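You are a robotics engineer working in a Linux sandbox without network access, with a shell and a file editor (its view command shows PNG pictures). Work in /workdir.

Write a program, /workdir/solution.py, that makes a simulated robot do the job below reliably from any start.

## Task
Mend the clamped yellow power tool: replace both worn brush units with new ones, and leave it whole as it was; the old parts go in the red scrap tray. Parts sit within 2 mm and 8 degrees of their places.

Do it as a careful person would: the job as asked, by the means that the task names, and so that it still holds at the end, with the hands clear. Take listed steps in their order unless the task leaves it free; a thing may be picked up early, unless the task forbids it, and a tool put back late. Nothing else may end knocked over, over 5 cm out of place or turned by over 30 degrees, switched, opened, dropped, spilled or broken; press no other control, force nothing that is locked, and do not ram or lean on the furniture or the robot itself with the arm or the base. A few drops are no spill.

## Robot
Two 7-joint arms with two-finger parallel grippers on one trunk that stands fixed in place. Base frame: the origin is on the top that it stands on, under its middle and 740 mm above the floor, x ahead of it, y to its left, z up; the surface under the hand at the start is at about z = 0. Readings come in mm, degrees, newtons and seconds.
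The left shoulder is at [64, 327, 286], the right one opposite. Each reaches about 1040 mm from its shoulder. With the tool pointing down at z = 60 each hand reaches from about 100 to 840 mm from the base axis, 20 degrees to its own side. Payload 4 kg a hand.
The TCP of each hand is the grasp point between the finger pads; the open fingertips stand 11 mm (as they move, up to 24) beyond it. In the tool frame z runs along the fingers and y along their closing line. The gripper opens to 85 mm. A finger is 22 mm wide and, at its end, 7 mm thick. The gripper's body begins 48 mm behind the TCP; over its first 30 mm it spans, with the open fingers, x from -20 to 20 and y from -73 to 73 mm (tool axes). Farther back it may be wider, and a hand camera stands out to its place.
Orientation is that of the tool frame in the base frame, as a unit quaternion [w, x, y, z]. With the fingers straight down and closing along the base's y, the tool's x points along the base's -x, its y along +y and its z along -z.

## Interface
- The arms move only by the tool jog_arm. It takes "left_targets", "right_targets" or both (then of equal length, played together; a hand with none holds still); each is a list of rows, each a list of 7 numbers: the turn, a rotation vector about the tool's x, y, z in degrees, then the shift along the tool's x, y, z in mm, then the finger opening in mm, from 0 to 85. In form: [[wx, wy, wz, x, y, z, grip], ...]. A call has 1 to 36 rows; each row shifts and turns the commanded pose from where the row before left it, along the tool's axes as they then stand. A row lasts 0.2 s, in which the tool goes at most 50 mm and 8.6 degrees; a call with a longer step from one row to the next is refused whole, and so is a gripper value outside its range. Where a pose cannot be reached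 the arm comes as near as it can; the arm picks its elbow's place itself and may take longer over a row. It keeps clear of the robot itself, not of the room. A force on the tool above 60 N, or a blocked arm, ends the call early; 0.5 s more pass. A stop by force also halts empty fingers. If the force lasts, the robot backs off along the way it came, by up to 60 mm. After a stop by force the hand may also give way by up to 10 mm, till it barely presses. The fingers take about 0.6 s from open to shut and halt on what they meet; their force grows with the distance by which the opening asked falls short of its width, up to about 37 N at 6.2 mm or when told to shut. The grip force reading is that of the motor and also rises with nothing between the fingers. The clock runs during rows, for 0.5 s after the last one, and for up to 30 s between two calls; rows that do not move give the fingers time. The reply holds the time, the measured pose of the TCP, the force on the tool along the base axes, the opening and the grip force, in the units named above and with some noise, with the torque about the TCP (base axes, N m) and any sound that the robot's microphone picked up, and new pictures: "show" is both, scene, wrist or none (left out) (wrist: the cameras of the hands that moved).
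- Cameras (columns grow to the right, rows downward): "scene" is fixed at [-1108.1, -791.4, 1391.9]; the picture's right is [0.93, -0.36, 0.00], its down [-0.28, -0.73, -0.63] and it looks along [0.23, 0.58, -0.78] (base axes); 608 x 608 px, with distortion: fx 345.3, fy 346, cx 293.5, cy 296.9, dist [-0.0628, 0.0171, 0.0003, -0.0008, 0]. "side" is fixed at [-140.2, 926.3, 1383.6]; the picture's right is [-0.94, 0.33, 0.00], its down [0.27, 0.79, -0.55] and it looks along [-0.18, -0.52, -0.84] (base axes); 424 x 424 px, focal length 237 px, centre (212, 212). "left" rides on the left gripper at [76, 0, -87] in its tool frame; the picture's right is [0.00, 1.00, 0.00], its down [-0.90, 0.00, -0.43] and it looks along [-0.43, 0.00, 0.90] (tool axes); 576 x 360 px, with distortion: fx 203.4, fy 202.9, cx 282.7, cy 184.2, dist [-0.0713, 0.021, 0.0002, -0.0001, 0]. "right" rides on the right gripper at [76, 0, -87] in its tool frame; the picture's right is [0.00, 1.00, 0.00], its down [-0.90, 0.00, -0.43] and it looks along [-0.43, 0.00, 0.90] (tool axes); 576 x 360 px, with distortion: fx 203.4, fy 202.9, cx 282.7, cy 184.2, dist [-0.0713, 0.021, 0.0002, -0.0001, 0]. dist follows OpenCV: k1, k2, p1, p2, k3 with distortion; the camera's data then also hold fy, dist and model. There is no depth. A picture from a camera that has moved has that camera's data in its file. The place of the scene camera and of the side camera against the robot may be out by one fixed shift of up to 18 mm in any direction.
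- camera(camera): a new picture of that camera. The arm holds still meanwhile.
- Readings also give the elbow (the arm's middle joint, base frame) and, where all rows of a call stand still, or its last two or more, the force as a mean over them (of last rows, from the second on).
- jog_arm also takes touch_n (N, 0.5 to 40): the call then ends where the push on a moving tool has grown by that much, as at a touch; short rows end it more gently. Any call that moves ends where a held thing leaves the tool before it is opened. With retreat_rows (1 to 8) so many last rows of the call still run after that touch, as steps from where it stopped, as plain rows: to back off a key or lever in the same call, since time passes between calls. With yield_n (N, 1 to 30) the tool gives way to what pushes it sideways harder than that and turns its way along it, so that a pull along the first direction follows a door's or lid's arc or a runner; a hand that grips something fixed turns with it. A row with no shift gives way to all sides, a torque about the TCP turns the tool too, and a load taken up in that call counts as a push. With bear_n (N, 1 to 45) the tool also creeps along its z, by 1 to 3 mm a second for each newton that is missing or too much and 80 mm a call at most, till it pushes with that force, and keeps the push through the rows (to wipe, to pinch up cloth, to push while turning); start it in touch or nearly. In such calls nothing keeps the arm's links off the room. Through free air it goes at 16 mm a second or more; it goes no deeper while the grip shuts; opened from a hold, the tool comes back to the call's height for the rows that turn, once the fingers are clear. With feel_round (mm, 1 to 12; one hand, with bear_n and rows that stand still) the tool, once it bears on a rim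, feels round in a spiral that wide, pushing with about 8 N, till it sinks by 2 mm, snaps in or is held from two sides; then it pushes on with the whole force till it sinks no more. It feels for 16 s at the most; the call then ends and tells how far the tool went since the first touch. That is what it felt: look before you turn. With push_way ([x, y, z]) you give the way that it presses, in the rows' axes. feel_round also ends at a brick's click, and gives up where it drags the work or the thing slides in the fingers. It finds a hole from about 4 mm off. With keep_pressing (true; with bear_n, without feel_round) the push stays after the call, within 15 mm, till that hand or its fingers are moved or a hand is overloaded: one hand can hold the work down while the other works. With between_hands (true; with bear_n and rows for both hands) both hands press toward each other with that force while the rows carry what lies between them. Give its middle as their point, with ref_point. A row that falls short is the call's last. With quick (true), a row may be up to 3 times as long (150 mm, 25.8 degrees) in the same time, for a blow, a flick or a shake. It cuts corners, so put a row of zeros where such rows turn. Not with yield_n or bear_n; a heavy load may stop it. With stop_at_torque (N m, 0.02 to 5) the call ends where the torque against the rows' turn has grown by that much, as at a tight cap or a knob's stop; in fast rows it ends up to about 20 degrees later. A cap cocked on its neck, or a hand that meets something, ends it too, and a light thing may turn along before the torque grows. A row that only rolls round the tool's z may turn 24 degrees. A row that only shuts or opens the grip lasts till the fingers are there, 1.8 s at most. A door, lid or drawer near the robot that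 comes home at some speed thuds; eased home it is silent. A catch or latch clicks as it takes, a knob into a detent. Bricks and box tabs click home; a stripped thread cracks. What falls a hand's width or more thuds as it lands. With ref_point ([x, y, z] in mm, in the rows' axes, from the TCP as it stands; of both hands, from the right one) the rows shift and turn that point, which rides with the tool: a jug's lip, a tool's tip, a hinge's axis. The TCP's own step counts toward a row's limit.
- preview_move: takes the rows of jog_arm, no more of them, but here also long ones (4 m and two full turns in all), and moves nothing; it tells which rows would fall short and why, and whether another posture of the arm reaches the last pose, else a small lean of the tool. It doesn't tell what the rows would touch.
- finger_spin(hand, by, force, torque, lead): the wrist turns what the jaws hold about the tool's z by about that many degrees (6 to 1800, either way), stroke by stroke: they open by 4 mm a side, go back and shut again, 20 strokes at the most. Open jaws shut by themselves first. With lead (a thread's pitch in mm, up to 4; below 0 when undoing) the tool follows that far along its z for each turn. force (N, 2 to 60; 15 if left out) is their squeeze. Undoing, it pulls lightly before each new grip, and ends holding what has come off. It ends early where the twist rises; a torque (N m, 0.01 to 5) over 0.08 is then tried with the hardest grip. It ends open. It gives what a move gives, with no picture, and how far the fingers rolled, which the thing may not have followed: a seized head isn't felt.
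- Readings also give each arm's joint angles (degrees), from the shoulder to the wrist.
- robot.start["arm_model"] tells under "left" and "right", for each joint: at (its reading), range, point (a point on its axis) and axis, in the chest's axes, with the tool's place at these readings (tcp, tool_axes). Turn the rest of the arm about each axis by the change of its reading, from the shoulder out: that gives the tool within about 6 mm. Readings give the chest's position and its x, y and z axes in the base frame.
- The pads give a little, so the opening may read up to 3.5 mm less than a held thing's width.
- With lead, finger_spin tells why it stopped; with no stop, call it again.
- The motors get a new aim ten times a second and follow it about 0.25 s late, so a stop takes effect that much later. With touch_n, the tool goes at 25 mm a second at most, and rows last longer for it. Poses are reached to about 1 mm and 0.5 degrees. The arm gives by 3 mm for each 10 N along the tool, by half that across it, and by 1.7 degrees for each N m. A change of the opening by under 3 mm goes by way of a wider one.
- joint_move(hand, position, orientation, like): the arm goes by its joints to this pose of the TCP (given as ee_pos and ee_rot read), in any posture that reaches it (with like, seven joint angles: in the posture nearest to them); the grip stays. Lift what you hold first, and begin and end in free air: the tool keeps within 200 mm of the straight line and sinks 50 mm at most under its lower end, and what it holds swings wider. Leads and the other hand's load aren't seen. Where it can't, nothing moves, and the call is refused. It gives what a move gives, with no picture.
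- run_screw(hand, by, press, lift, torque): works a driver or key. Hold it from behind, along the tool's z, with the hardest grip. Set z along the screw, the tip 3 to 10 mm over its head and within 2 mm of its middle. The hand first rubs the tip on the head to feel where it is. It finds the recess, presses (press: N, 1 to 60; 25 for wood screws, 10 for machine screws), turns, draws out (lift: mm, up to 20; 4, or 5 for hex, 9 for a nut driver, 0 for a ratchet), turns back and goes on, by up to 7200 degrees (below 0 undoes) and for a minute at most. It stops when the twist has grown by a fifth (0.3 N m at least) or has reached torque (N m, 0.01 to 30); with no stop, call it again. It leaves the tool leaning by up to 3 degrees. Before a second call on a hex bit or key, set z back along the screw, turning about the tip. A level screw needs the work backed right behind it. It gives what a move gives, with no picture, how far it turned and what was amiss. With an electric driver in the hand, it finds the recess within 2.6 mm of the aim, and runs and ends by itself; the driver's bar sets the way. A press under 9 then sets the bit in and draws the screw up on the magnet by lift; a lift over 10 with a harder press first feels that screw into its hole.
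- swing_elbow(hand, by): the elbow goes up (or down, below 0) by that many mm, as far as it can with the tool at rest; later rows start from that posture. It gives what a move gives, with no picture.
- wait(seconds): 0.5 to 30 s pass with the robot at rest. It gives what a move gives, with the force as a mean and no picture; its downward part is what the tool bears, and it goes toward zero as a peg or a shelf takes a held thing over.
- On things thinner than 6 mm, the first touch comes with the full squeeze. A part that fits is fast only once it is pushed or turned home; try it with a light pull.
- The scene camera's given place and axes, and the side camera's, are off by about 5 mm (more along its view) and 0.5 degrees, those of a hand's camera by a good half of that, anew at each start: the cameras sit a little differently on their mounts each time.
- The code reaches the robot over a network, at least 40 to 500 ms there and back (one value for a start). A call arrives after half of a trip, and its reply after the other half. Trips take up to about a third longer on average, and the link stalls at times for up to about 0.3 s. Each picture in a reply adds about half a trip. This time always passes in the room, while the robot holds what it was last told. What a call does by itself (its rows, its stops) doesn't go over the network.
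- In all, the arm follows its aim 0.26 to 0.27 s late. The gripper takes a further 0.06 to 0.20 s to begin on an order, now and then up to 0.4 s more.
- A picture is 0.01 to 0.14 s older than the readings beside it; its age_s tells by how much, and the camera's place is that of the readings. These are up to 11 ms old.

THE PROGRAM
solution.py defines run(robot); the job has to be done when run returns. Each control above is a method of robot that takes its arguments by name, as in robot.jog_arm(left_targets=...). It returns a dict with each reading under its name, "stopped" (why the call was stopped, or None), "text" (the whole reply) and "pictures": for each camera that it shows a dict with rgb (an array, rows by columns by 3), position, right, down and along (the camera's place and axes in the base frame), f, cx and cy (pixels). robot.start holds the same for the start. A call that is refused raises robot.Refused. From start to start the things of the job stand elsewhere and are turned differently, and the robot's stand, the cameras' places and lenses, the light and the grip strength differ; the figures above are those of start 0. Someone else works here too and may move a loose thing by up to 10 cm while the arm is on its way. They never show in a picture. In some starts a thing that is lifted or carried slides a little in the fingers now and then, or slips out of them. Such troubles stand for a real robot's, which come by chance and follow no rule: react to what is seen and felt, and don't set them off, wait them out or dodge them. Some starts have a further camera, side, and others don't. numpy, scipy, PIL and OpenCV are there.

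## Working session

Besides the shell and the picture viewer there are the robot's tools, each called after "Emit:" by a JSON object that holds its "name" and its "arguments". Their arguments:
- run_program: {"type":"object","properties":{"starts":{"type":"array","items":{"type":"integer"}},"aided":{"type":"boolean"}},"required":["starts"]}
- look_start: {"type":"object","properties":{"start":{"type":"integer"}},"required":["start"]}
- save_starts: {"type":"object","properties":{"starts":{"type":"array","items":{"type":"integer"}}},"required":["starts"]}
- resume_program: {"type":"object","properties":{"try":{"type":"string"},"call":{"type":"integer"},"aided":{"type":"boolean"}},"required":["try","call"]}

Start 0 reads:
time: 0.0
left_ee_pos: [439.7, 319.4, 378.3]
left_ee_rot: [0.0, 0.0, 1.0, 0.0]
left_force: [0.6, 0.7, 0.0]
left_wrist_torque: [0.01, 0.02, -0.02]
left_opening: 85.1
left_grasp_force: 0.1
left_joint angles: [127.4, -42.0, 73.1, 85.0, 41.5, 104.9, 133.2]
left_elbow: [234.1, 545.5, 602.3]
right_ee_pos: [374.4, -35.7, 346.3]
right_ee_rot: [0.0, 0.0, 1.0, 0.0]
right_force: [-0.8, -0.2, 0.1]
right_wrist_torque: [-0.01, 0.01, 0.0]
right_opening: 85.4
right_grasp_force: 0.1
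right_joint angles: [43.0, 16.3, 0.1, 79.8, 0.0, 83.9, 137.1]
right_elbow: [150.4, -253.7, 686.6]
chest position: [-0.1, -0.0, 285.7]
chest axes: [[1.0, -0.0002, 0.0], [0.0002, 1.0, 0.0], [0.0, 0.0, 1.0]]
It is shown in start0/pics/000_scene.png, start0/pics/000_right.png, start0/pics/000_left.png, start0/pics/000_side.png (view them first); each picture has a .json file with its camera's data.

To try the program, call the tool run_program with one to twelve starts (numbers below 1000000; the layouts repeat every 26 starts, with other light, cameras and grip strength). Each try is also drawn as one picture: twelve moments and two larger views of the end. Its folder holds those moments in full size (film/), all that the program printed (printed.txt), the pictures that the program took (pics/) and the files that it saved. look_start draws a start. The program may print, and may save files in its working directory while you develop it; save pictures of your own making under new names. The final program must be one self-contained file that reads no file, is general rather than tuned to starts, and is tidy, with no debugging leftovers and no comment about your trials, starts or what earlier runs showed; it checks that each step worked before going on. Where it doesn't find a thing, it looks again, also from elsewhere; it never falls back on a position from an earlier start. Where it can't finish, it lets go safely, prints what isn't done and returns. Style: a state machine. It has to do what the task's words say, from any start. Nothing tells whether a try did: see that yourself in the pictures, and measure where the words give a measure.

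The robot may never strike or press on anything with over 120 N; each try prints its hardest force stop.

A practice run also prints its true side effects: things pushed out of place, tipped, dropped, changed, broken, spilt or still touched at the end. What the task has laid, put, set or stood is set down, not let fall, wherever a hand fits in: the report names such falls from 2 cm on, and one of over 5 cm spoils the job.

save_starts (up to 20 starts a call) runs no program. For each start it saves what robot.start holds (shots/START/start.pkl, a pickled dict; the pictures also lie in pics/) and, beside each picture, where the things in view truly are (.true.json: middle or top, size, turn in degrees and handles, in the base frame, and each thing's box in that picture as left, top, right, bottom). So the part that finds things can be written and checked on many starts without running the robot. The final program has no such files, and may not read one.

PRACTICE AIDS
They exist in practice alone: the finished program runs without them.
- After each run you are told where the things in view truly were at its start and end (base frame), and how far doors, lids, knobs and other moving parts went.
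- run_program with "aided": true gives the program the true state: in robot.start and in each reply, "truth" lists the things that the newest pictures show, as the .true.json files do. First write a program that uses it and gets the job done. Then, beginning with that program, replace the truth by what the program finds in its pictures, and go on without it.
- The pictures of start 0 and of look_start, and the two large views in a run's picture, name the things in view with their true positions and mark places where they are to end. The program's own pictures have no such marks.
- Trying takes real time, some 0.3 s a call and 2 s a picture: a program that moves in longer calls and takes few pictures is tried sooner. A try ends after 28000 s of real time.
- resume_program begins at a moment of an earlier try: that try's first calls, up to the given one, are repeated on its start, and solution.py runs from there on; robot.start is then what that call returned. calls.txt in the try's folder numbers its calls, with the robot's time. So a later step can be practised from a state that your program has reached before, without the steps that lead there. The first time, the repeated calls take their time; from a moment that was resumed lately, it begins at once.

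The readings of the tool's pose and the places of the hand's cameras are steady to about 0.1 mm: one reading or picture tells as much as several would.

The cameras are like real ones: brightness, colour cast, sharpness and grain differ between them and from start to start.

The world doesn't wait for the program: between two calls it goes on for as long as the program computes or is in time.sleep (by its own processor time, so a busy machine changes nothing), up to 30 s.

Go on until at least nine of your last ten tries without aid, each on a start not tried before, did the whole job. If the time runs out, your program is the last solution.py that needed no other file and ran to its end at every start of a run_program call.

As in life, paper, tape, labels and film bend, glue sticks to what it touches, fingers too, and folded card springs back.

```bash
cd /workdir; ls -laR . | head -50; for f in start0/pics/*.json; do echo $f; cat $f; echo; done; nproc; free -g; python3 -c "import cv2, scipy, numpy; print(cv2.__version__, scipy.__version__, numpy.__version__)"
```

```text
.:
total 16
drwxr-xr-x  4 agent agent 4096 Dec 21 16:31 .
drwxr-xr-x 22 root  root  4096 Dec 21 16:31 ..
drwxr-xr-x  2 agent agent 4096 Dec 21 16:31 pics
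drwxr-xr-x  3 agent agent 4096 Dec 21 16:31 start0

./pics:
total 8
drwxr-xr-x 2 agent agent 4096 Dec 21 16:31 .
drwxr-xr-x 4 agent agent 4096 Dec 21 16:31 ..

./start0:
total 12
drwxr-xr-x 3 agent agent 4096 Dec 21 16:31 .
drwxr-xr-x 4 agent agent 4096 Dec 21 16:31 ..
drwxr-xr-x 2 agent agent 4096 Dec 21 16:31 pics

./start0/pics:
total 1360
drwxr-xr-x 2 agent agent   4096 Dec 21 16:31 .
drwxr-xr-x 3 agent agent   4096 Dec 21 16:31 ..
-rw-r--r-- 1 agent agent    271 Jan  1  1970 000_left.json
-rw-r--r-- 1 agent agent 265183 Jan  1  1970 000_left.png
-rw-r--r-- 1 agent agent    268 Jan  1  1970 000_right.json
-rw-r--r-- 1 agent agent 278514 Jan  1  1970 000_right.png
-rw-r--r-- 1 agent agent    277 Jan  1  1970 000_scene.json
-rw-r--r-- 1 agent agent 517331 Jan  1  1970 000_scene.png
-rw-r--r-- 1 agent agent    196 Jan  1  1970 000_side.json
-rw-r--r-- 1 agent agent 303000 Jan  1  1970 000_side.png
start0/pics/000_left.json
{"position": [362.8, 319.8, 464.8], "right": [-0.0002, 1.0, 0.0013], "down": [0.9026, -0.0004, 0.4304], "along": [0.4304, 0.0013, -0.9026], "f": 203.4, "cx": 282.7, "cy": 184.2, "fy": 202.9, "dist": [-0.0713, 0.021, 0.0002, -0.0001, 0], "model": "radial", "age_s": 0.094}
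start0/pics/000_right.json
{"position": [297.3, -36.3, 433.5], "right": [0.0006, 1.0, 0.0016], "down": [0.903, -0.0013, 0.4296], "along": [0.4296, 0.0012, -0.903], "f": 203.4, "cx": 282.7, "cy": 184.2, "fy": 202.9, "dist": [-0.0713, 0.021, 0.0002, -0.0001, 0], "model": "radial", "age_s": 0.081}
start0/pics/000_scene.json
{"position": [-1108.1, -791.4, 1391.9], "right": [0.931, -0.3649, 0.0], "down": [-0.2847, -0.7264, -0.6255], "along": [0.2283, 0.5824, -0.7802], "f": 345.3, "cx": 293.5, "cy": 296.9, "fy": 346.0, "dist": [-0.0628, 0.0171, 0.0003, -0.0008, 0], "model": "radial", "age_s": 0.091}
start0/pics/000_side.json
{"position": [-140.2, 926.3, 1383.6], "right": [-0.9446, 0.3281, 0.0], "down": [0.2745, 0.7902, -0.548], "along": [-0.1798, -0.5176, -0.8365], "f": 237.0, "cx": 212.0, "cy": 212.0, "age_s": 0.088}
2
               total        used        free      shared  buff/cache   available
Mem:               3           0           3           0           0           3
Swap:              0           0           0
4.12.0 1.16.1 2.3.5
```

View /workdir/start0/pics/000_scene.png

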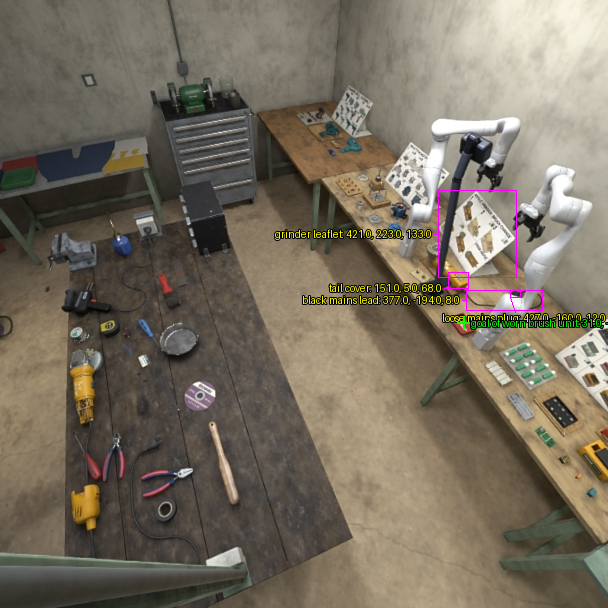

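View /workdir/start0/pics/000_right.png

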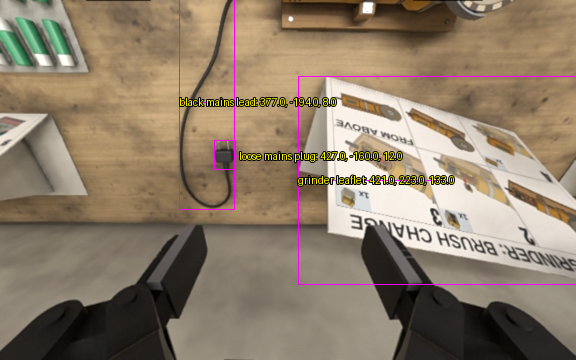

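View /workdir/start0/pics/000_left.png

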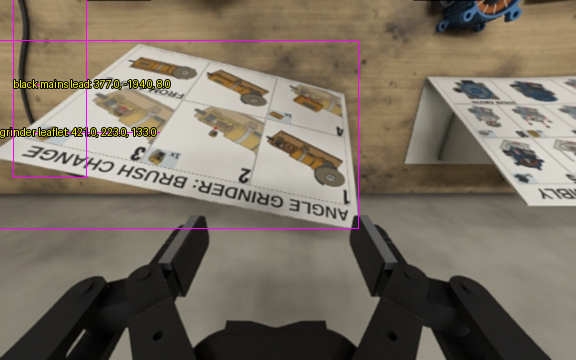

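View /workdir/start0/pics/000_side.png

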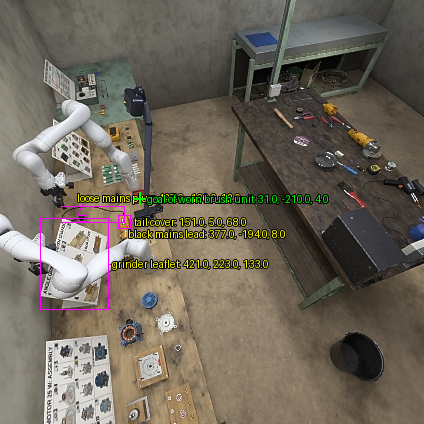

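Emit:
{"name": "save_starts", "arguments": {"starts": [0,1,2,3,4,5,6,7,8,9,10,11,12]}}

```text
shots/0: start.pkl, pics/000_scene.true.json, pics/000_right.true.json, pics/000_left.true.json, pics/000_side.true.json
shots/1: start.pkl, pics/000_scene.true.json, pics/000_right.true.json, pics/000_left.true.json, pics/000_side.true.json
shots/2: start.pkl, pics/000_scene.true.json, pics/000_right.true.json, pics/000_left.true.json, pics/000_side.true.json
shots/3: start.pkl, pics/000_scene.true.json, pics/000_right.true.json, pics/000_left.true.json, pics/000_side.true.json
shots/4: start.pkl, pics/000_scene.true.json, pics/000_right.true.json, pics/000_left.true.json, pics/000_side.true.json
shots/5: start.pkl, pics/000_scene.true.json, pics/000_right.true.json, pics/000_left.true.json, pics/000_side.true.json
shots/6: start.pkl, pics/000_scene.true.json, pics/000_right.true.json, pics/000_left.true.json, pics/000_side.true.json
shots/7: start.pkl, pics/000_scene.true.json, pics/000_right.true.json, pics/000_left.true.json, pics/000_side.true.json
shots/8: start.pkl, pics/000_scene.true.json, pics/000_right.true.json, pics/000_left.true.json, pics/000_side.true.json
shots/9: start.pkl, pics/000_scene.true.json, pics/000_right.true.json, pics/000_left.true.json, pics/000_side.true.json
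shots/10: start.pkl, pics/000_scene.true.json, pics/000_right.true.json, pics/000_left.true.json, pics/000_side.true.json
shots/11: start.pkl, pics/000_scene.true.json, pics/000_right.true.json, pics/000_left.true.json, pics/000_side.true.json
shots/12: start.pkl, pics/000_scene.true.json, pics/000_right.true.json, pics/000_left.true.json, pics/000_side.true.json
```

Emit:
{"name": "look_start", "arguments": {"start": 1}}

```text
time: 0.0
left_ee_pos: [427.6, 458.7, 371.3]
left_ee_rot: [0.0, 0.0, 1.0, 0.0]
left_force: [1.2, -0.4, -0.4]
left_wrist_torque: [0.03, -0.02, -0.01]
left_opening: 85.0
left_grasp_force: 0.1
left_joint angles: [0.5, 10.4, 24.9, 83.8, -4.4, 86.7, -155.6]
left_elbow: [137.5, 338.4, 700.3]
right_ee_pos: [375.6, -20.3, 319.1]
right_ee_rot: [0.0, 0.0, 1.0, 0.0]
right_force: [0.9, 0.6, 0.7]
right_wrist_torque: [-0.04, 0.0, 0.03]
right_opening: 85.2
right_grasp_force: 0.1
right_joint angles: [41.5, 18.6, -4.0, 81.8, 1.3, 79.7, 134.5]
right_elbow: [162.3, -245.3, 687.1]
chest position: [-0.0, 0.1, 285.8]
chest axes: [[1.0, -0.0002, 0.0], [0.0002, 1.0, 0.0], [0.0, 0.0, 1.0]]
pictures: runs/002_start1/pics/000_scene.png, runs/002_start1/pics/000_right.png, runs/002_start1/pics/000_left.png, runs/002_start1/pics/000_side.png
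```

```bash
cd /workdir; for s in 0 1 2 ; do for f in shots/$s/pics/*.true.json; do echo $f; cat $f; echo; done; done; python3 -c "
import pickle
d=pickle.load(open('shots/0/start.pkl','rb'))
for k,v in d.items():
    if k!='pictures': print(k,v)
"
```

```text
shots/0/pics/000_left.true.json
{"time_s": 0.0, "things": [{"name": "tail cover", "centre": [151.0, 5.0, 68.0], "size": [89.0, 58.0, 24.0], "yaw": -90.0, "tilt": 0, "foot_top_z": [56.0, 80.0]}, {"name": "scrap tray", "top": [31.0, -210.0, 4.0], "size": [104.0, 79.0], "yaw": -93.0}, {"name": "grinder leaflet", "centre": [421.0, 223.0, 133.0], "size": [420.0, 193.0, 265.0], "yaw": -103.0, "tilt": 0, "foot_top_z": [0.0, 265.0], "box": [-19, 40, 358, 228]}, {"name": "loose mains plug", "centre": [427.0, -160.0, 12.0], "size": [36.0, 24.0, 61.0], "yaw": -90.0, "tilt": 90, "foot_top_z": [0.0, 24.0]}, {"name": "black mains lead", "centre": [377.0, -194.0, 8.0], "corners": [[555.0, -188.0, 4.0], [151.0, -71.0, 44.0], [159.0, -108.0, 29.0], [533.0, -251.0, 4.0]], "top_z": 44.0, "box": [13, -5, 86, 177]}]}
shots/0/pics/000_right.true.json
{"time_s": 0.0, "things": [{"name": "tail cover", "centre": [151.0, 5.0, 68.0], "size": [89.0, 58.0, 24.0], "yaw": -90.0, "tilt": 0, "foot_top_z": [56.0, 80.0]}, {"name": "scrap tray", "top": [31.0, -210.0, 4.0], "size": [104.0, 79.0], "yaw": -93.0}, {"name": "grinder leaflet", "centre": [421.0, 223.0, 133.0], "size": [420.0, 193.0, 265.0], "yaw": -103.0, "tilt": 0, "foot_top_z": [0.0, 265.0], "box": [298, 76, 586, 284]}, {"name": "loose mains plug", "centre": [427.0, -160.0, 12.0], "size": [36.0, 24.0, 61.0], "yaw": -90.0, "tilt": 90, "foot_top_z": [0.0, 24.0], "box": [214, 140, 235, 169]}, {"name": "black mains lead", "centre": [377.0, -194.0, 8.0], "corners": [[555.0, -188.0, 4.0], [151.0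, -71.0, 44.0], [159.0, -108.0, 29.0], [533.0, -251.0, 4.0]], "top_z": 44.0, "box": [179, -2, 234, 209]}]}
shots/0/pics/000_scene.true.json
{"time_s": 0.0, "things": [{"name": "tail cover", "centre": [151.0, 5.0, 68.0], "size": [89.0, 58.0, 24.0], "yaw": -90.0, "tilt": 0, "foot_top_z": [56.0, 80.0], "box": [448, 272, 468, 288]}, {"name": "scrap tray", "top": [31.0, -210.0, 4.0], "size": [104.0, 79.0], "yaw": -93.0}, {"name": "grinder leaflet", "centre": [421.0, 223.0, 133.0], "size": [420.0, 193.0, 265.0], "yaw": -103.0, "tilt": 0, "foot_top_z": [0.0, 265.0], "box": [438, 190, 516, 277]}, {"name": "loose mains plug", "centre": [427.0, -160.0, 12.0], "size": [36.0, 24.0, 61.0], "yaw": -90.0, "tilt": 90, "foot_top_z": [0.0, 24.0], "box": [510, 290, 520, 297]}, {"name": "black mains lead", "centre": [377.0, -194.0, 8.0], "corners": [[555.0, -188.0, 4.0], [151.0, -71.0, 44.0], [159.0, -108.0, 29.0], [533.0, -251.0, 4.0]], "top_z": 44.0, "box": [466, 290, 542, 310]}]}
shots/0/pics/000_side.true.json
{"time_s": 0.0, "things": [{"name": "tail cover", "centre": [151.0, 5.0, 68.0], "size": [89.0, 58.0, 24.0], "yaw": -90.0, "tilt": 0, "foot_top_z": [56.0, 80.0], "box": [118, 215, 130, 228]}, {"name": "scrap tray", "top": [31.0, -210.0, 4.0], "size": [104.0, 79.0], "yaw": -93.0}, {"name": "grinder leaflet", "centre": [421.0, 223.0, 133.0], "size": [420.0, 193.0, 265.0], "yaw": -103.0, "tilt": 0, "foot_top_z": [0.0, 265.0], "box": [40, 218, 108, 309]}, {"name": "loose mains plug", "centre": [427.0, -160.0, 12.0], "size": [36.0, 24.0, 61.0], "yaw": -90.0, "tilt": 90, "foot_top_z": [0.0, 24.0], "box": [77, 215, 87, 221]}, {"name": "black mains lead", "centre": [377.0, -194.0, 8.0], "corners": [[555.0, -188.0, 4.0], [151.0, -71.0, 44.0], [159.0, -108.0, 29.0], [533.0, -251.0, 4.0]], "top_z":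 44.0, "box": [61, 206, 124, 222]}]}
shots/1/pics/000_left.true.json
{"time_s": 0.0, "things": [{"name": "tail cover", "centre": [151.0, 5.0, 68.0], "size": [89.0, 58.0, 24.0], "yaw": -90.0, "tilt": 0, "foot_top_z": [56.0, 80.0]}, {"name": "scrap tray", "top": [31.0, -210.0, 4.0], "size": [104.0, 79.0], "yaw": -93.0}, {"name": "grinder leaflet", "centre": [439.0, 181.0, 133.0], "size": [420.0, 193.0, 265.0], "yaw": -102.0, "tilt": 0, "foot_top_z": [0.0, 265.0], "box": [-22, 62, 257, 251]}, {"name": "loose mains plug", "centre": [427.0, -160.0, 12.0], "size": [36.0, 24.0, 61.0], "yaw": -90.0, "tilt": 90, "foot_top_z": [0.0, 24.0]}, {"name": "black mains lead", "centre": [377.0, -194.0, 8.0], "corners": [[555.0, -188.0, 4.0], [151.0, -71.0, 44.0], [159.0, -108.0, 29.0], [533.0, -251.0, 4.0]], "top_z": 44.0}, {"name": "stator", "centre": [208.0, 645.0, 33.0], "size": [118.0, 106.0, 66.0], "yaw": -90.0, "tilt": 0, "foot_top_z": [0.0, 66.0], "box": [352, -1, 436, 43]}]}
shots/1/pics/000_right.true.json
{"time_s": 0.0, "things": [{"name": "tail cover", "centre": [151.0, 5.0, 68.0], "size": [89.0, 58.0, 24.0], "yaw": -90.0, "tilt": 0, "foot_top_z": [56.0, 80.0]}, {"name": "scrap tray", "top": [31.0, -210.0, 4.0], "size": [104.0, 79.0], "yaw": -93.0}, {"name": "grinder leaflet", "centre": [439.0, 181.0, 133.0], "size": [420.0, 193.0, 265.0], "yaw": -102.0, "tilt": 0, "foot_top_z": [0.0, 265.0], "box": [268, 90, 587, 309]}, {"name": "loose mains plug", "centre": [427.0, -160.0, 12.0], "size": [36.0, 24.0, 61.0], "yaw": -90.0, "tilt": 90, "foot_top_z": [0.0, 24.0], "box": [204, 143, 225, 173]}, {"name": "black mains lead", "centre": [377.0, -194.0, 8.0], "corners": [[555.0, -188.0, 4.0], [151.0, -71.0, 44.0], [159.0, -108.0, 29.0], [533.0, -251.0, 4.0]], "top_z": 44.0, "box": [169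, -2, 225, 212]}, {"name": "stator", "centre": [208.0, 645.0, 33.0], "size": [118.0, 106.0, 66.0], "yaw": -90.0, "tilt": 0, "foot_top_z": [0.0, 66.0]}]}
shots/1/pics/000_scene.true.json
{"time_s": 0.0, "things": [{"name": "tail cover", "centre": [151.0, 5.0, 68.0], "size": [89.0, 58.0, 24.0], "yaw": -90.0, "tilt": 0, "foot_top_z": [56.0, 80.0], "box": [468, 285, 489, 299]}, {"name": "scrap tray", "top": [31.0, -210.0, 4.0], "size": [104.0, 79.0], "yaw": -93.0}, {"name": "grinder leaflet", "centre": [439.0, 181.0, 133.0], "size": [420.0, 193.0, 265.0], "yaw": -102.0, "tilt": 0, "foot_top_z": [0.0, 265.0], "box": [454, 223, 537, 298]}, {"name": "loose mains plug", "centre": [427.0, -160.0, 12.0], "size": [36.0, 24.0, 61.0], "yaw": -90.0, "tilt": 90, "foot_top_z": [0.0, 24.0]}, {"name": "black mains lead", "centre": [377.0, -194.0, 8.0], "corners": [[555.0, -188.0, 4.0], [151.0, -71.0, 44.0], [159.0, -108.0, 29.0], [533.0, -251.0, 4.0]], "top_z": 44.0, "box": [489, 302, 567, 319]}, {"name": "stator", "centre": [208.0, 645.0, 33.0], "size": [118.0, 106.0, 66.0], "yaw": -90.0, "tilt": 0, "foot_top_z": [0.0, 66.0], "box": [399, 240, 419, 256]}]}
shots/1/pics/000_side.true.json
{"time_s": 0.0, "things": [{"name": "tail cover", "centre": [151.0, 5.0, 68.0], "size": [89.0, 58.0, 24.0], "yaw": -90.0, "tilt": 0, "foot_top_z": [56.0, 80.0], "box": [342, 212, 357, 222]}, {"name": "scrap tray", "top": [31.0, -210.0, 4.0], "size": [104.0, 79.0], "yaw": -93.0}, {"name": "grinder leaflet", "centre": [439.0, 181.0, 133.0], "size": [420.0, 193.0, 265.0], "yaw": -102.0, "tilt": 0, "foot_top_z": [0.0, 265.0], "box": [334, 160, 390, 221]}, {"name": "loose mains plug", "centre": [427.0, -160.0, 12.0], "size": [36.0, 24.0, 61.0], "yaw": -90.0, "tilt": 90, "foot_top_z": [0.0, 24.0], "box": [394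, 223, 403, 229]}, {"name": "black mains lead", "centre": [377.0, -194.0, 8.0], "corners": [[555.0, -188.0, 4.0], [151.0, -71.0, 44.0], [159.0, -108.0, 29.0], [533.0, -251.0, 4.0]], "top_z": 44.0, "box": [357, 223, 422, 236]}, {"name": "stator", "centre": [208.0, 645.0, 33.0], "size": [118.0, 106.0, 66.0], "yaw": -90.0, "tilt": 0, "foot_top_z": [0.0, 66.0], "box": [287, 176, 303, 190]}]}
shots/2/pics/000_left.true.json
{"time_s": 0.0, "things": [{"name": "tail cover", "centre": [151.0, 5.0, 68.0], "size": [89.0, 58.0, 24.0], "yaw": -90.0, "tilt": 0, "foot_top_z": [56.0, 80.0]}, {"name": "scrap tray", "top": [31.0, -210.0, 4.0], "size": [104.0, 79.0], "yaw": -93.0}, {"name": "grinder leaflet", "centre": [343.0, 188.0, 133.0], "size": [420.0, 193.0, 265.0], "yaw": -87.0, "tilt": 0, "foot_top_z": [0.0, 265.0], "box": [-29, 4, 260, 140]}, {"name": "loose mains plug", "centre": [427.0, -160.0, 12.0], "size": [36.0, 24.0, 61.0], "yaw": -90.0, "tilt": 90, "foot_top_z": [0.0, 24.0]}, {"name": "black mains lead", "centre": [377.0, -194.0, 8.0], "corners": [[555.0, -188.0, 4.0], [151.0, -71.0, 44.0], [159.0, -108.0, 29.0], [533.0, -251.0, 4.0]], "top_z": 44.0, "box": [-18, 142, 21, 185]}, {"name": "stator", "centre": [208.0, 645.0, 33.0], "size": [118.0, 106.0, 66.0], "yaw": -90.0, "tilt": 0, "foot_top_z": [0.0, 66.0], "box": [367, -1, 457, 31]}]}
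shots/2/pics/000_right.true.json
{"time_s": 0.0, "things": [{"name": "tail cover", "centre": [151.0, 5.0, 68.0], "size": [89.0, 58.0, 24.0], "yaw": -90.0, "tilt": 0, "foot_top_z": [56.0, 80.0], "box": [250, -2, 313, 7]}, {"name": "scrap tray", "top": [31.0, -210.0, 4.0], "size": [104.0, 79.0], "yaw": -93.0}, {"name": "grinder leaflet", "centre": [343.0, 188.0, 133.0], "size": [420.0, 193.0, 265.0], "yaw": -87.0, "tilt": 0, "foot_top_z": [0.0, 265.0], "box": [257, 55, 587, 211]}, {"name": "loose mains plug", "centre": [427.0, -160.0, 12.0], "size": [36.0, 24.0, 61.0], "yaw": -90.0, "tilt": 90, "foot_top_z": [0.0, 24.0], "box": [196, 141, 216, 170]}, {"name": "black mains lead", "centre": [377.0, -194.0, 8.0], "corners": [[555.0, -188.0, 4.0], [151.0, -71.0, 44.0], [159.0, -108.0, 29.0], [533.0, -251.0, 4.0]], "top_z": 44.0, "box": [163, -1, 217, 207]}, {"name": "stator", "centre": [208.0, 645.0, 33.0], "size": [118.0, 106.0, 66.0], "yaw": -90.0, "tilt": 0, "foot_top_z": [0.0, 66.0]}]}
shots/2/pics/000_scene.true.json
{"time_s": 0.0, "things": [{"name": "tail cover", "centre": [151.0, 5.0, 68.0], "size": [89.0, 58.0, 24.0], "yaw": -90.0, "tilt": 0, "foot_top_z": [56.0, 80.0], "box": [468, 261, 489, 276]}, {"name": "scrap tray", "top": [31.0, -210.0, 4.0], "size": [104.0, 79.0], "yaw": -93.0}, {"name": "grinder leaflet", "centre": [343.0, 188.0, 133.0], "size": [420.0, 193.0, 265.0], "yaw": -87.0, "tilt": 0, "foot_top_z": [0.0, 265.0], "box": [435, 196, 529, 277]}, {"name": "loose mains plug", "centre": [427.0, -160.0, 12.0], "size": [36.0, 24.0, 61.0], "yaw": -90.0, "tilt": 90, "foot_top_z": [0.0, 24.0]}, {"name": "black mains lead", "centre": [377.0, -194.0, 8.0], "corners": [[555.0, -188.0, 4.0], [151.0, -71.0, 44.0], [159.0, -108.0, 29.0], [533.0, -251.0, 4.0]], "top_z":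 44.0, "box": [489, 280, 564, 294]}, {"name": "stator", "centre": [208.0, 645.0, 33.0], "size": [118.0, 106.0, 66.0], "yaw": -90.0, "tilt": 0, "foot_top_z": [0.0, 66.0], "box": [395, 212, 415, 228]}]}
shots/2/pics/000_side.true.json
{"time_s": 0.0, "things": [{"name": "tail cover", "centre": [151.0, 5.0, 68.0], "size": [89.0, 58.0, 24.0], "yaw": -90.0, "tilt": 0, "foot_top_z": [56.0, 80.0], "box": [116, 191, 128, 201]}, {"name": "scrap tray", "top": [31.0, -210.0, 4.0], "size": [104.0, 79.0], "yaw": -93.0}, {"name": "grinder leaflet", "centre": [343.0, 188.0, 133.0], "size": [420.0, 193.0, 265.0], "yaw": -87.0, "tilt": 0, "foot_top_z": [0.0, 265.0], "box": [51, 164, 114, 226]}, {"name": "loose mains plug", "centre": [427.0, -160.0, 12.0], "size": [36.0, 24.0, 61.0], "yaw": -90.0, "tilt": 90, "foot_top_z": [0.0, 24.0]}, {"name": "black mains lead", "centre": [377.0, -194.0, 8.0], "corners": [[555.0, -188.0, 4.0], [151.0, -71.0, 44.0], [159.0, -108.0, 29.0], [533.0, -251.0, 4.0]], "top_z": 44.0, "box": [103, 176, 131, 193]}, {"name": "stator", "centre": [208.0, 645.0, 33.0], "size": [118.0, 106.0, 66.0], "yaw": -90.0, "tilt": 0, "foot_top_z": [0.0, 66.0], "box": [35, 235, 57, 255]}]}
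stopped None
text time: 0.0
left_ee_pos: [439.7, 319.4, 378.3]
left_ee_rot: [0.0, 0.0, 1.0, 0.0]
left_force: [0.6, 0.7, 0.0]
left_wrist_torque: [0.01, 0.02, -0.02]
left_opening: 85.1
left_grasp_force: 0.1
left_joint angles: [127.4, -42.0, 73.1, 85.0, 41.5, 104.9, 133.2]
left_elbow: [234.1, 545.5, 602.3]
right_ee_pos: [374.4, -35.7, 346.3]
right_ee_rot: [0.0, 0.0, 1.0, 0.0]
right_force: [-0.8, -0.2, 0.1]
right_wrist_torque: [-0.01, 0.01, 0.0]
right_opening: 85.4
right_grasp_force: 0.1
right_joint angles: [43.0, 16.3, 0.1, 79.8, 0.0, 83.9, 137.1]
right_elbow: [150.4, -253.7, 686.6]
chest position: [-0.1, -0.0, 285.7]
chest axes: [[1.0, -0.0002, 0.0], [0.0002, 1.0, 0.0], [0.0, 0.0, 1.0]]
time 0.0
left_ee_pos [439.7, 319.4, 378.3]
left_ee_rot [0.0, 0.0, 1.0, 0.0]
left_force [0.6, 0.7, 0.0]
left_wrist_torque [0.01, 0.02, -0.02]
left_opening 85.1
left_grasp_force 0.1
left_joint angles [127.4, -42.0, 73.1, 85.0, 41.5, 104.9, 133.2]
left_elbow [234.1, 545.5, 602.3]
right_ee_pos [374.4, -35.7, 346.3]
right_ee_rot [0.0, 0.0, 1.0, 0.0]
right_force [-0.8, -0.2, 0.1]
right_wrist_torque [-0.01, 0.01, 0.0]
right_opening 85.4
right_grasp_force 0.1
right_joint angles [43.0, 16.3, 0.1, 79.8, 0.0, 83.9, 137.1]
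right_elbow [150.4, -253.7, 686.6]
chest position [-0.1, -0.0, 285.7]
chest axes [[1.0, -0.0002, 0.0], [0.0002, 1.0, 0.0], [0.0, 0.0, 1.0]]
arm_model {'left': {'at': [127.39, -41.97, 73.1, 85.03, 41.47, 104.91, 133.18], 'range': [[-175.0, 175.0], [-126.0, 126.0], [-175.0, 175.0], [2.0, 145.0], [-175.0, 175.0], [-117.0, 117.0], [-175.0, 175.0]], 'point': [[60.0, 330.0, -128.3], [64.3, 326.7, 0.0], [154.8, 434.6, 156.5], [236.0, 543.9, 317.0], [369.7, 394.7, 374.8], [439.6, 320.0, 402.2], [439.6, 319.8, 234.7]], 'axis': [[0.0, 0.0, -1.0], [0.7945, -0.6073, 0.0], [0.4061, 0.5313, 0.7435], [0.663, 0.3886, -0.6398], [0.6617, -0.704, 0.258], [0.7287, 0.6849, 0.0], [0.0006, -0.0006, -1.0]], 'slides': [False, False, False, False, False, False, False], 'tcp': [439.7, 319.7, 92.7], 'tool_axes': [[-1.0, -0.0007, -0.0006], [-0.0007, 1.0, -0.0006], [0.0006, -0.0006, -1.0]]}, 'right': {'at': [43.01, 16.31, 0.13, 79.84, -0.04, 83.85, 137.11], 'range': [[-175.0, 175.0], [-126.0, 126.0], [-175.0, 175.0], [2.0, 145.0], [-175.0, 175.0], [-117.0, 117.0], [-175.0, 175.0]], 'point': [[60.0, -330.0, -128.3], [63.7, -333.9, 0.0], [111.2, -298.3, 201.9], [150.1, -253.3, 403.9], [297.6, -107.6, 381.5], [374.6, -35.8, 370.2], [374.5, -35.7, 202.7]], 'axis': [[0.0, 0.0, 1.0], [-0.6822, 0.7312, 0.0], [-0.2053, -0.1916, -0.9598], [-0.6806, 0.7327, -0.0006], [-0.7285, -0.6766, 0.1072], [-0.6805, 0.7327, 0.0001], [0.0001, 0.0, 1.0]], 'slides': [False, False, False, False, False, False, False], 'tcp': [374.5, -35.7, 60.7], 'tool_axes': [[-1.0, 0.0001, 0.0001], [0.0001, 1.0, 0.0], [-0.0001, 0.0, -1.0]]}}
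```

View /workdir/runs/002_start1/pics/000_scene.png

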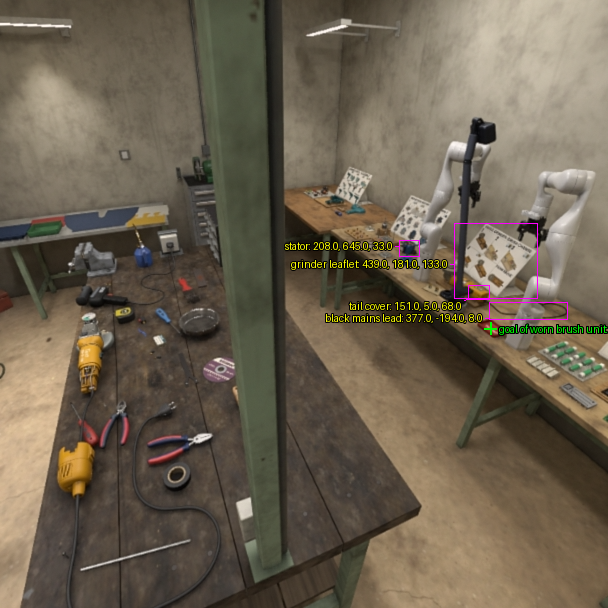

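View /workdir/runs/002_start1/pics/000_right.png

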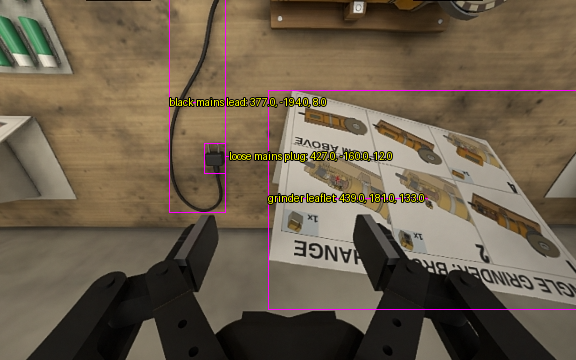

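Emit:
{"name": "save_starts", "arguments": {"starts": [13,14,15,16,17,18,19,20,21,22,23,24,25]}}

```text
shots/13: start.pkl, pics/000_scene.true.json, pics/000_right.true.json, pics/000_left.true.json, pics/000_side.true.json
shots/14: start.pkl, pics/000_scene.true.json, pics/000_right.true.json, pics/000_left.true.json, pics/000_side.true.json
shots/15: start.pkl, pics/000_scene.true.json, pics/000_right.true.json, pics/000_left.true.json, pics/000_side.true.json
shots/16: start.pkl, pics/000_scene.true.json, pics/000_right.true.json, pics/000_left.true.json, pics/000_side.true.json
shots/17: start.pkl, pics/000_scene.true.json, pics/000_right.true.json, pics/000_left.true.json, pics/000_side.true.json
shots/18: start.pkl, pics/000_scene.true.json, pics/000_right.true.json, pics/000_left.true.json, pics/000_side.true.json
shots/19: start.pkl, pics/000_scene.true.json, pics/000_right.true.json, pics/000_left.true.json, pics/000_side.true.json
shots/20: start.pkl, pics/000_scene.true.json, pics/000_right.true.json, pics/000_left.true.json, pics/000_side.true.json
shots/21: start.pkl, pics/000_scene.true.json, pics/000_right.true.json, pics/000_left.true.json, pics/000_side.true.json
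shots/22: start.pkl, pics/000_scene.true.json, pics/000_right.true.json, pics/000_left.true.json, pics/000_side.true.json
shots/23: start.pkl, pics/000_scene.true.json, pics/000_right.true.json, pics/000_left.true.json, pics/000_side.true.json
shots/24: start.pkl, pics/000_scene.true.json, pics/000_right.true.json, pics/000_left.true.json, pics/000_side.true.json
shots/25: start.pkl, pics/000_scene.true.json, pics/000_right.true.json, pics/000_left.true.json, pics/000_side.true.json
```

```bash
cd /workdir; python3 -c "
import json,pickle,glob
for s in range(26):
    d=pickle.load(open(f'shots/{s}/start.pkl','rb'))
    t=json.load(open(f'shots/{s}/pics/000_scene.true.json'))
    print(s, d['left_ee_pos'], d['right_ee_pos'], d['right_joint angles'], d['left_joint angles'], list(d['pictures']), d['chest position'])
    print('   ', [(x['name'],x.get('centre',x.get('top')),x.get('yaw')) for x in t['things']])
"
```

```text
0 [439.7, 319.4, 378.3] [374.4, -35.7, 346.3] [43.0, 16.3, 0.1, 79.8, 0.0, 83.9, 137.1] [127.4, -42.0, 73.1, 85.0, 41.5, 104.9, 133.2] ['scene', 'right', 'left', 'side'] [-0.1, -0.0, 285.7]
    [('tail cover', [151.0, 5.0, 68.0], -90.0), ('scrap tray', [31.0, -210.0, 4.0], -93.0), ('grinder leaflet', [421.0, 223.0, 133.0], -103.0), ('loose mains plug', [427.0, -160.0, 12.0], -90.0), ('black mains lead', [377.0, -194.0, 8.0], None)]
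1 [427.6, 458.7, 371.3] [375.6, -20.3, 319.1] [41.5, 18.6, -4.0, 81.8, 1.3, 79.7, 134.5] [0.5, 10.4, 24.9, 83.8, -4.4, 86.7, -155.6] ['scene', 'right', 'left', 'side'] [-0.0, 0.1, 285.8]
    [('tail cover', [151.0, 5.0, 68.0], -90.0), ('scrap tray', [31.0, -210.0, 4.0], -93.0), ('grinder leaflet', [439.0, 181.0, 133.0], -102.0), ('loose mains plug', [427.0, -160.0, 12.0], -90.0), ('black mains lead', [377.0, -194.0, 8.0], None), ('stator', [208.0, 645.0, 33.0], -90.0)]
2 [438.4, 448.5, 338.1] [376.2, 6.5, 345.0] [47.5, 20.6, 1.4, 74.0, -0.5, 85.4, 133.8] [24.1, 15.4, 55.3, 88.8, -12.7, 82.5, -148.1] ['scene', 'right', 'left', 'side'] [0.0, -0.2, 285.7]
    [('tail cover', [151.0, 5.0, 68.0], -90.0), ('scrap tray', [31.0, -210.0, 4.0], -93.0), ('grinder leaflet', [343.0, 188.0, 133.0], -87.0), ('loose mains plug', [427.0, -160.0, 12.0], -90.0), ('black mains lead', [377.0, -194.0, 8.0], None), ('stator', [208.0, 645.0, 33.0], -90.0)]
3 [422.0, 463.7, 379.7] [375.2, 31.2, 316.1] [52.0, 23.5, 5.3, 75.0, -2.2, 81.6, 133.1] [9.4, 10.5, 37.4, 83.2, -6.4, 88.4, -152.2] ['scene', 'right', 'left', 'side'] [0.0, -0.0, 285.9]
    [('tail cover', [151.0, 5.0, 68.0], -90.0), ('scrap tray', [31.0, -210.0, 4.0], -93.0), ('grinder leaflet', [472.0, 106.0, 133.0], -97.0), ('loose mains plug', [427.0, -160.0, 12.0], -90.0), ('black mains lead', [377.0, -194.0, 8.0], None)]
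4 [396.7, 371.7, 346.2] [371.5, -58.9, 389.0] [38.2, 13.7, -3.6, 75.6, 0.9, 90.7, 138.3] [108.0, -36.1, 73.3, 96.8, 34.5, 94.1, 144.5] ['scene', 'right', 'left', 'side'] [-0.1, -0.0, 286.0]
    [('tail cover', [151.0, 5.0, 68.0], -90.0), ('scrap tray', [31.0, -210.0, 4.0], -93.0), ('grinder leaflet', [425.0, 165.0, 133.0], -102.0), ('loose mains plug', [427.0, -160.0, 12.0], -90.0), ('black mains lead', [377.0, -194.0, 8.0], None)]
5 [417.6, 467.7, 382.0] [375.1, 30.0, 351.0] [49.9, 22.9, 2.0, 69.5, -0.8, 87.6, 132.0] [18.5, 11.4, 50.4, 83.6, -8.7, 89.1, -148.6] ['scene', 'right', 'left', 'side'] [0.0, 0.1, 285.7]
    [('tail cover', [151.0, 5.0, 68.0], -90.0), ('scrap tray', [31.0, -210.0, 4.0], -93.0), ('grinder leaflet', [398.0, 238.0, 133.0], -96.0), ('loose mains plug', [427.0, -160.0, 12.0], -90.0), ('black mains lead', [377.0, -194.0, 8.0], None), ('stator', [208.0, 645.0, 33.0], -90.0)]
6 [413.6, 352.8, 363.1] [374.2, -39.4, 380.0] [40.6, 15.8, -2.8, 74.5, 0.8, 89.8, 136.7] [117.4, -41.4, 70.2, 91.7, 39.4, 101.5, 136.4] ['scene', 'right', 'left', 'side'] [0.1, 0.1, 285.8]
    [('tail cover', [151.0, 5.0, 68.0], -90.0), ('scrap tray', [31.0, -210.0, 4.0], -93.0), ('grinder leaflet', [367.0, 96.0, 133.0], -90.0), ('loose mains plug', [427.0, -160.0, 12.0], -90.0), ('black mains lead', [377.0, -194.0, 8.0], None)]
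7 [416.9, 349.3, 362.1] [376.4, 1.5, 327.5] [46.7, 20.4, 0.8, 77.6, -0.3, 82.0, 134.1] [115.9, -37.0, 75.0, 91.5, 35.9, 97.7, 141.1] ['scene', 'right', 'left', 'side'] [-0.1, -0.0, 285.8]
    [('tail cover', [151.0, 5.0, 68.0], -90.0), ('scrap tray', [31.0, -210.0, 4.0], -93.0), ('grinder leaflet', [401.0, 116.0, 133.0], -71.0), ('loose mains plug', [427.0, -160.0, 12.0], -90.0), ('black mains lead', [377.0, -194.0, 8.0], None)]
8 [492.6, 580.4, 287.7] [375.7, -14.5, 392.4] [44.7, 18.4, -0.2, 68.6, 0.1, 93.1, 135.1] [-9.8, 29.1, 34.5, 75.4, -16.2, 80.4, -136.4] ['scene', 'right', 'left', 'side'] [-0.0, 0.0, 285.7]
    [('tail cover', [151.0, 5.0, 68.0], -90.0), ('scrap tray', [31.0, -210.0, 4.0], -93.0), ('motor leaflet', [435.0, 830.0, 133.0], -90.0), ('grinder leaflet', [434.0, 112.0, 133.0], -81.0), ('stator', [208.0, 645.0, 33.0], -90.0), ('loose mains plug', [427.0, -160.0, 12.0], -90.0), ('black mains lead', [377.0, -194.0, 8.0], None)]
9 [473.0, 539.1, 310.7] [376.1, -11.9, 355.4] [44.5, 18.7, -0.8, 74.9, 0.2, 86.4, 134.7] [-5.9, 22.8, 32.2, 80.0, -12.1, 80.6, -142.0] ['scene', 'right', 'left', 'side'] [-0.0, -0.1, 285.8]
    [('tail cover', [151.0, 5.0, 68.0], -90.0), ('scrap tray', [31.0, -210.0, 4.0], -93.0), ('grinder leaflet', [452.0, 107.0, 133.0], -97.0), ('motor leaflet', [435.0, 830.0, 133.0], -90.0), ('loose mains plug', [427.0, -160.0, 12.0], -90.0), ('black mains lead', [377.0, -194.0, 8.0], None), ('stator', [208.0, 645.0, 33.0], -90.0)]
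10 [391.7, 518.3, 358.3] [372.2, 54.3, 267.6] [51.1, 27.1, 0.5, 78.2, -0.2, 74.7, 129.4] [-4.9, 9.6, 30.4, 87.5, -4.9, 84.2, -144.6] ['scene', 'right', 'left', 'side'] [0.1, 0.1, 285.8]
    [('tail cover', [151.0, 5.0, 68.0], -90.0), ('scrap tray', [31.0, -210.0, 4.0], -93.0), ('grinder leaflet', [448.0, 230.0, 133.0], -96.0), ('loose mains plug', [427.0, -160.0, 12.0], -90.0), ('black mains lead', [377.0, -194.0, 8.0], None), ('stator', [208.0, 645.0, 33.0], -90.0), ('motor leaflet', [435.0, 830.0, 133.0], -90.0), ('fan cowl', [96.0, 525.0, 21.0], -90.0)]
11 [495.1, 434.6, 326.2] [376.0, 14.9, 309.5] [47.6, 22.1, 0.4, 78.2, -0.1, 79.6, 132.8] [23.3, 25.1, 58.0, 81.3, -21.2, 85.1, -146.0] ['scene', 'right', 'left', 'side'] [-0.2, 0.1, 285.8]
    [('tail cover', [151.0, 5.0, 68.0], -90.0), ('scrap tray', [31.0, -210.0, 4.0], -93.0), ('grinder leaflet', [353.0, 226.0, 133.0], -84.0), ('loose mains plug', [427.0, -160.0, 12.0], -90.0), ('black mains lead', [377.0, -194.0, 8.0], None)]
12 [498.7, 422.9, 334.1] [375.6, 20.2, 331.4] [47.5, 22.2, -0.4, 74.1, 0.2, 83.7, 132.0] [26.6, 26.3, 62.3, 79.9, -23.2, 87.4, -145.8] ['scene', 'right', 'left', 'side'] [0.2, 0.1, 285.9]
    [('tail cover', [151.0, 5.0, 68.0], -90.0), ('scrap tray', [31.0, -210.0, 4.0], -93.0), ('grinder leaflet', [430.0, 238.0, 133.0], -107.0), ('loose mains plug', [427.0, -160.0, 12.0], -90.0), ('black mains lead', [377.0, -194.0, 8.0], None)]
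13 [380.7, 258.2, 366.3] [370.4, -65.4, 396.5] [40.7, 12.9, 0.6, 75.3, -0.2, 91.8, 139.9] [118.9, -24.6, 77.8, 95.0, 24.0, 90.4, 138.0] ['scene', 'right', 'left', 'side'] [0.1, 0.1, 285.7]
    [('tail cover', [151.0, 5.0, 68.0], -90.0), ('scrap tray', [31.0, -210.0, 4.0], -93.0), ('grinder leaflet', [406.0, 200.0, 133.0], -102.0), ('loose mains plug', [427.0, -160.0, 12.0], -90.0), ('black mains lead', [377.0, -194.0, 8.0], None)]
14 [443.7, 442.7, 390.5] [374.2, 40.2, 267.7] [48.3, 25.9, -1.9, 80.2, 0.9, 73.9, 129.7] [20.1, 14.1, 49.4, 79.1, -10.6, 91.5, -151.8] ['scene', 'right', 'left', 'side'] [0.1, 0.2, 285.8]
    [('tail cover', [151.0, 5.0, 68.0], -90.0), ('scrap tray', [31.0, -210.0, 4.0], -93.0), ('grinder leaflet', [468.0, 214.0, 133.0], -95.0), ('loose mains plug', [427.0, -160.0, 12.0], -90.0), ('black mains lead', [377.0, -194.0, 8.0], None)]
15 [499.4, 334.9, 290.1] [453.1, -78.2, 333.7] [19.7, 22.9, -20.1, 74.2, 7.7, 84.2, 140.9] [-43.8, 41.4, -81.6, 85.1, 40.9, 88.2, 143.3] ['scene', 'right', 'left', 'side'] [-0.1, -0.0, 285.7]
    [('tail cover', [151.0, 5.0, 68.0], -90.0), ('scrap tray', [31.0, -210.0, 4.0], -93.0), ('grinder leaflet', [346.0, 200.0, 133.0], -77.0), ('loose mains plug', [427.0, -160.0, 12.0], -90.0), ('black mains lead', [377.0, -194.0, 8.0], None)]
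16 [433.8, 452.8, 393.5] [375.7, 21.2, 293.2] [48.0, 23.1, 0.2, 79.7, -0.1, 77.1, 132.2] [24.3, 14.2, 57.3, 80.0, -11.9, 92.1, -148.3] ['scene', 'right', 'left', 'side'] [0.0, -0.0, 285.7]
    [('tail cover', [151.0, 5.0, 68.0], -90.0), ('scrap tray', [31.0, -210.0, 4.0], -93.0), ('grinder leaflet', [492.0, 189.0, 133.0], -92.0), ('loose mains plug', [427.0, -160.0, 12.0], -90.0), ('black mains lead', [377.0, -194.0, 8.0], None)]
17 [468.5, 464.3, 299.5] [375.3, -22.7, 289.5] [41.1, 19.2, -4.2, 86.3, 1.4, 74.5, 134.6] [8.7, 19.2, 38.0, 88.1, -12.0, 76.8, -149.5] ['scene', 'right', 'left', 'side'] [0.0, -0.1, 285.8]
    [('tail cover', [151.0, 5.0, 68.0], -90.0), ('scrap tray', [31.0, -210.0, 4.0], -93.0), ('loose mains plug', [427.0, -160.0, 12.0], -90.0), ('grinder leaflet', [368.0, 242.0, 133.0], -90.0), ('black mains lead', [377.0, -194.0, 8.0], None), ('stator', [208.0, 645.0, 33.0], -90.0), ('motor leaflet', [435.0, 830.0, 133.0], -90.0)]
18 [414.0, 352.5, 320.1] [457.4, -48.5, 376.0] [28.9, 24.8, -11.0, 62.6, 4.6, 93.0, 141.3] [114.5, -38.0, 77.5, 98.6, 37.0, 90.8, 140.4] ['scene', 'right', 'left', 'side'] [-0.2, -0.1, 285.9]
    [('tail cover', [151.0, 5.0, 68.0], -90.0), ('scrap tray', [31.0, -210.0, 4.0], -93.0), ('grinder leaflet', [436.0, 204.0, 133.0], -83.0), ('loose mains plug', [427.0, -160.0, 12.0], -90.0), ('black mains lead', [377.0, -194.0, 8.0], None)]
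19 [469.6, 482.9, 366.9] [375.9, -7.5, 377.8] [46.5, 19.0, 1.5, 70.3, -0.5, 90.7, 135.0] [6.0, 18.7, 39.2, 76.2, -11.7, 89.0, -148.1] ['scene', 'right', 'left', 'side'] [-0.1, -0.1, 285.7]
    [('tail cover', [151.0, 5.0, 68.0], -90.0), ('scrap tray', [31.0, -210.0, 4.0], -93.0), ('grinder leaflet', [359.0, 122.0, 133.0], -91.0), ('loose mains plug', [427.0, -160.0, 12.0], -90.0), ('black mains lead', [377.0, -194.0, 8.0], None)]
20 [423.5, 341.1, 300.2] [376.4, 1.3, 385.4] [45.7, 20.0, -0.7, 67.4, 0.3, 92.5, 133.6] [117.6, -37.3, 82.2, 100.1, 37.0, 86.6, 140.1] ['scene', 'right', 'left', 'side'] [-0.1, 0.0, 285.8]
    [('tail cover', [151.0, 5.0, 68.0], -90.0), ('scrap tray', [31.0, -210.0, 4.0], -93.0), ('grinder leaflet', [354.0, 187.0, 133.0], -77.0), ('loose mains plug', [427.0, -160.0, 12.0], -90.0), ('black mains lead', [377.0, -194.0, 8.0], None)]
21 [364.4, 477.3, 384.4] [376.2, 2.2, 365.9] [46.8, 20.1, 0.8, 71.0, -0.3, 89.0, 134.0] [-5.1, 2.8, 22.5, 89.6, -1.1, 87.8, -152.4] ['scene', 'right', 'left', 'side'] [0.1, 0.0, 285.8]
    [('tail cover', [151.0, 5.0, 68.0], -90.0), ('scrap tray', [31.0, -210.0, 4.0], -93.0), ('grinder leaflet', [447.0, 124.0, 133.0], -90.0), ('loose mains plug', [427.0, -160.0, 12.0], -90.0), ('black mains lead', [377.0, -194.0, 8.0], None), ('stator', [208.0, 645.0, 33.0], -90.0)]
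22 [401.0, 367.1, 334.4] [375.3, 26.6, 267.5] [47.0, 24.7, -2.1, 82.2, 0.9, 73.1, 130.8] [108.2, -34.1, 76.9, 98.1, 33.1, 90.4, 146.4] ['scene', 'right', 'left', 'side'] [-0.0, 0.1, 285.8]
    [('tail cover', [151.0, 5.0, 68.0], -90.0), ('scrap tray', [31.0, -210.0, 4.0], -93.0), ('grinder leaflet', [426.0, 178.0, 133.0], -97.0), ('loose mains plug', [427.0, -160.0, 12.0], -90.0), ('black mains lead', [377.0, -194.0, 8.0], None)]
23 [470.7, 504.4, 317.4] [375.4, 21.8, 267.7] [46.6, 24.2, -2.1, 82.9, 0.9, 72.9, 131.2] [2.6, 20.9, 37.9, 82.4, -12.8, 81.0, -144.6] ['scene', 'right', 'left', 'side'] [-0.0, 0.0, 285.7]
    [('tail cover', [151.0, 5.0, 68.0], -90.0), ('scrap tray', [31.0, -210.0, 4.0], -93.0), ('grinder leaflet', [387.0, 235.0, 133.0], -76.0), ('loose mains plug', [427.0, -160.0, 12.0], -90.0), ('black mains lead', [377.0, -194.0, 8.0], None), ('motor leaflet', [435.0, 830.0, 133.0], -90.0), ('stator', [208.0, 645.0, 33.0], -90.0)]
24 [414.3, 470.9, 297.4] [375.0, -28.9, 343.0] [42.8, 17.1, -1.1, 79.4, 0.3, 83.5, 136.1] [3.0, 11.4, 30.5, 96.8, -6.0, 73.4, -151.2] ['scene', 'right', 'left', 'side'] [0.1, 0.1, 285.7]
    [('tail cover', [151.0, 5.0, 68.0], -90.0), ('scrap tray', [31.0, -210.0, 4.0], -93.0), ('grinder leaflet', [400.0, 255.0, 133.0], -94.0), ('loose mains plug', [427.0, -160.0, 12.0], -90.0), ('black mains lead', [377.0, -194.0, 8.0], None), ('stator', [208.0, 645.0, 33.0], -90.0), ('motor leaflet', [435.0, 830.0, 133.0], -90.0), ('fan cowl', [96.0, 525.0, 21.0], -90.0)]
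25 [372.1, 270.8, 393.0] [367.4, -80.4, 340.3] [25.3, 12.7, -17.4, 86.6, 3.8, 81.4, 137.2] [-60.8, 18.4, -94.2, 88.8, 18.4, 92.3, 147.2] ['scene', 'right', 'left', 'side'] [0.0, 0.1, 286.0]
    [('tail cover', [151.0, 5.0, 68.0], -90.0), ('scrap tray', [31.0, -210.0, 4.0], -93.0), ('grinder leaflet', [428.0, 117.0, 133.0], -104.0), ('loose mains plug', [427.0, -160.0, 12.0], -90.0), ('black mains lead', [377.0, -194.0, 8.0], None)]
```

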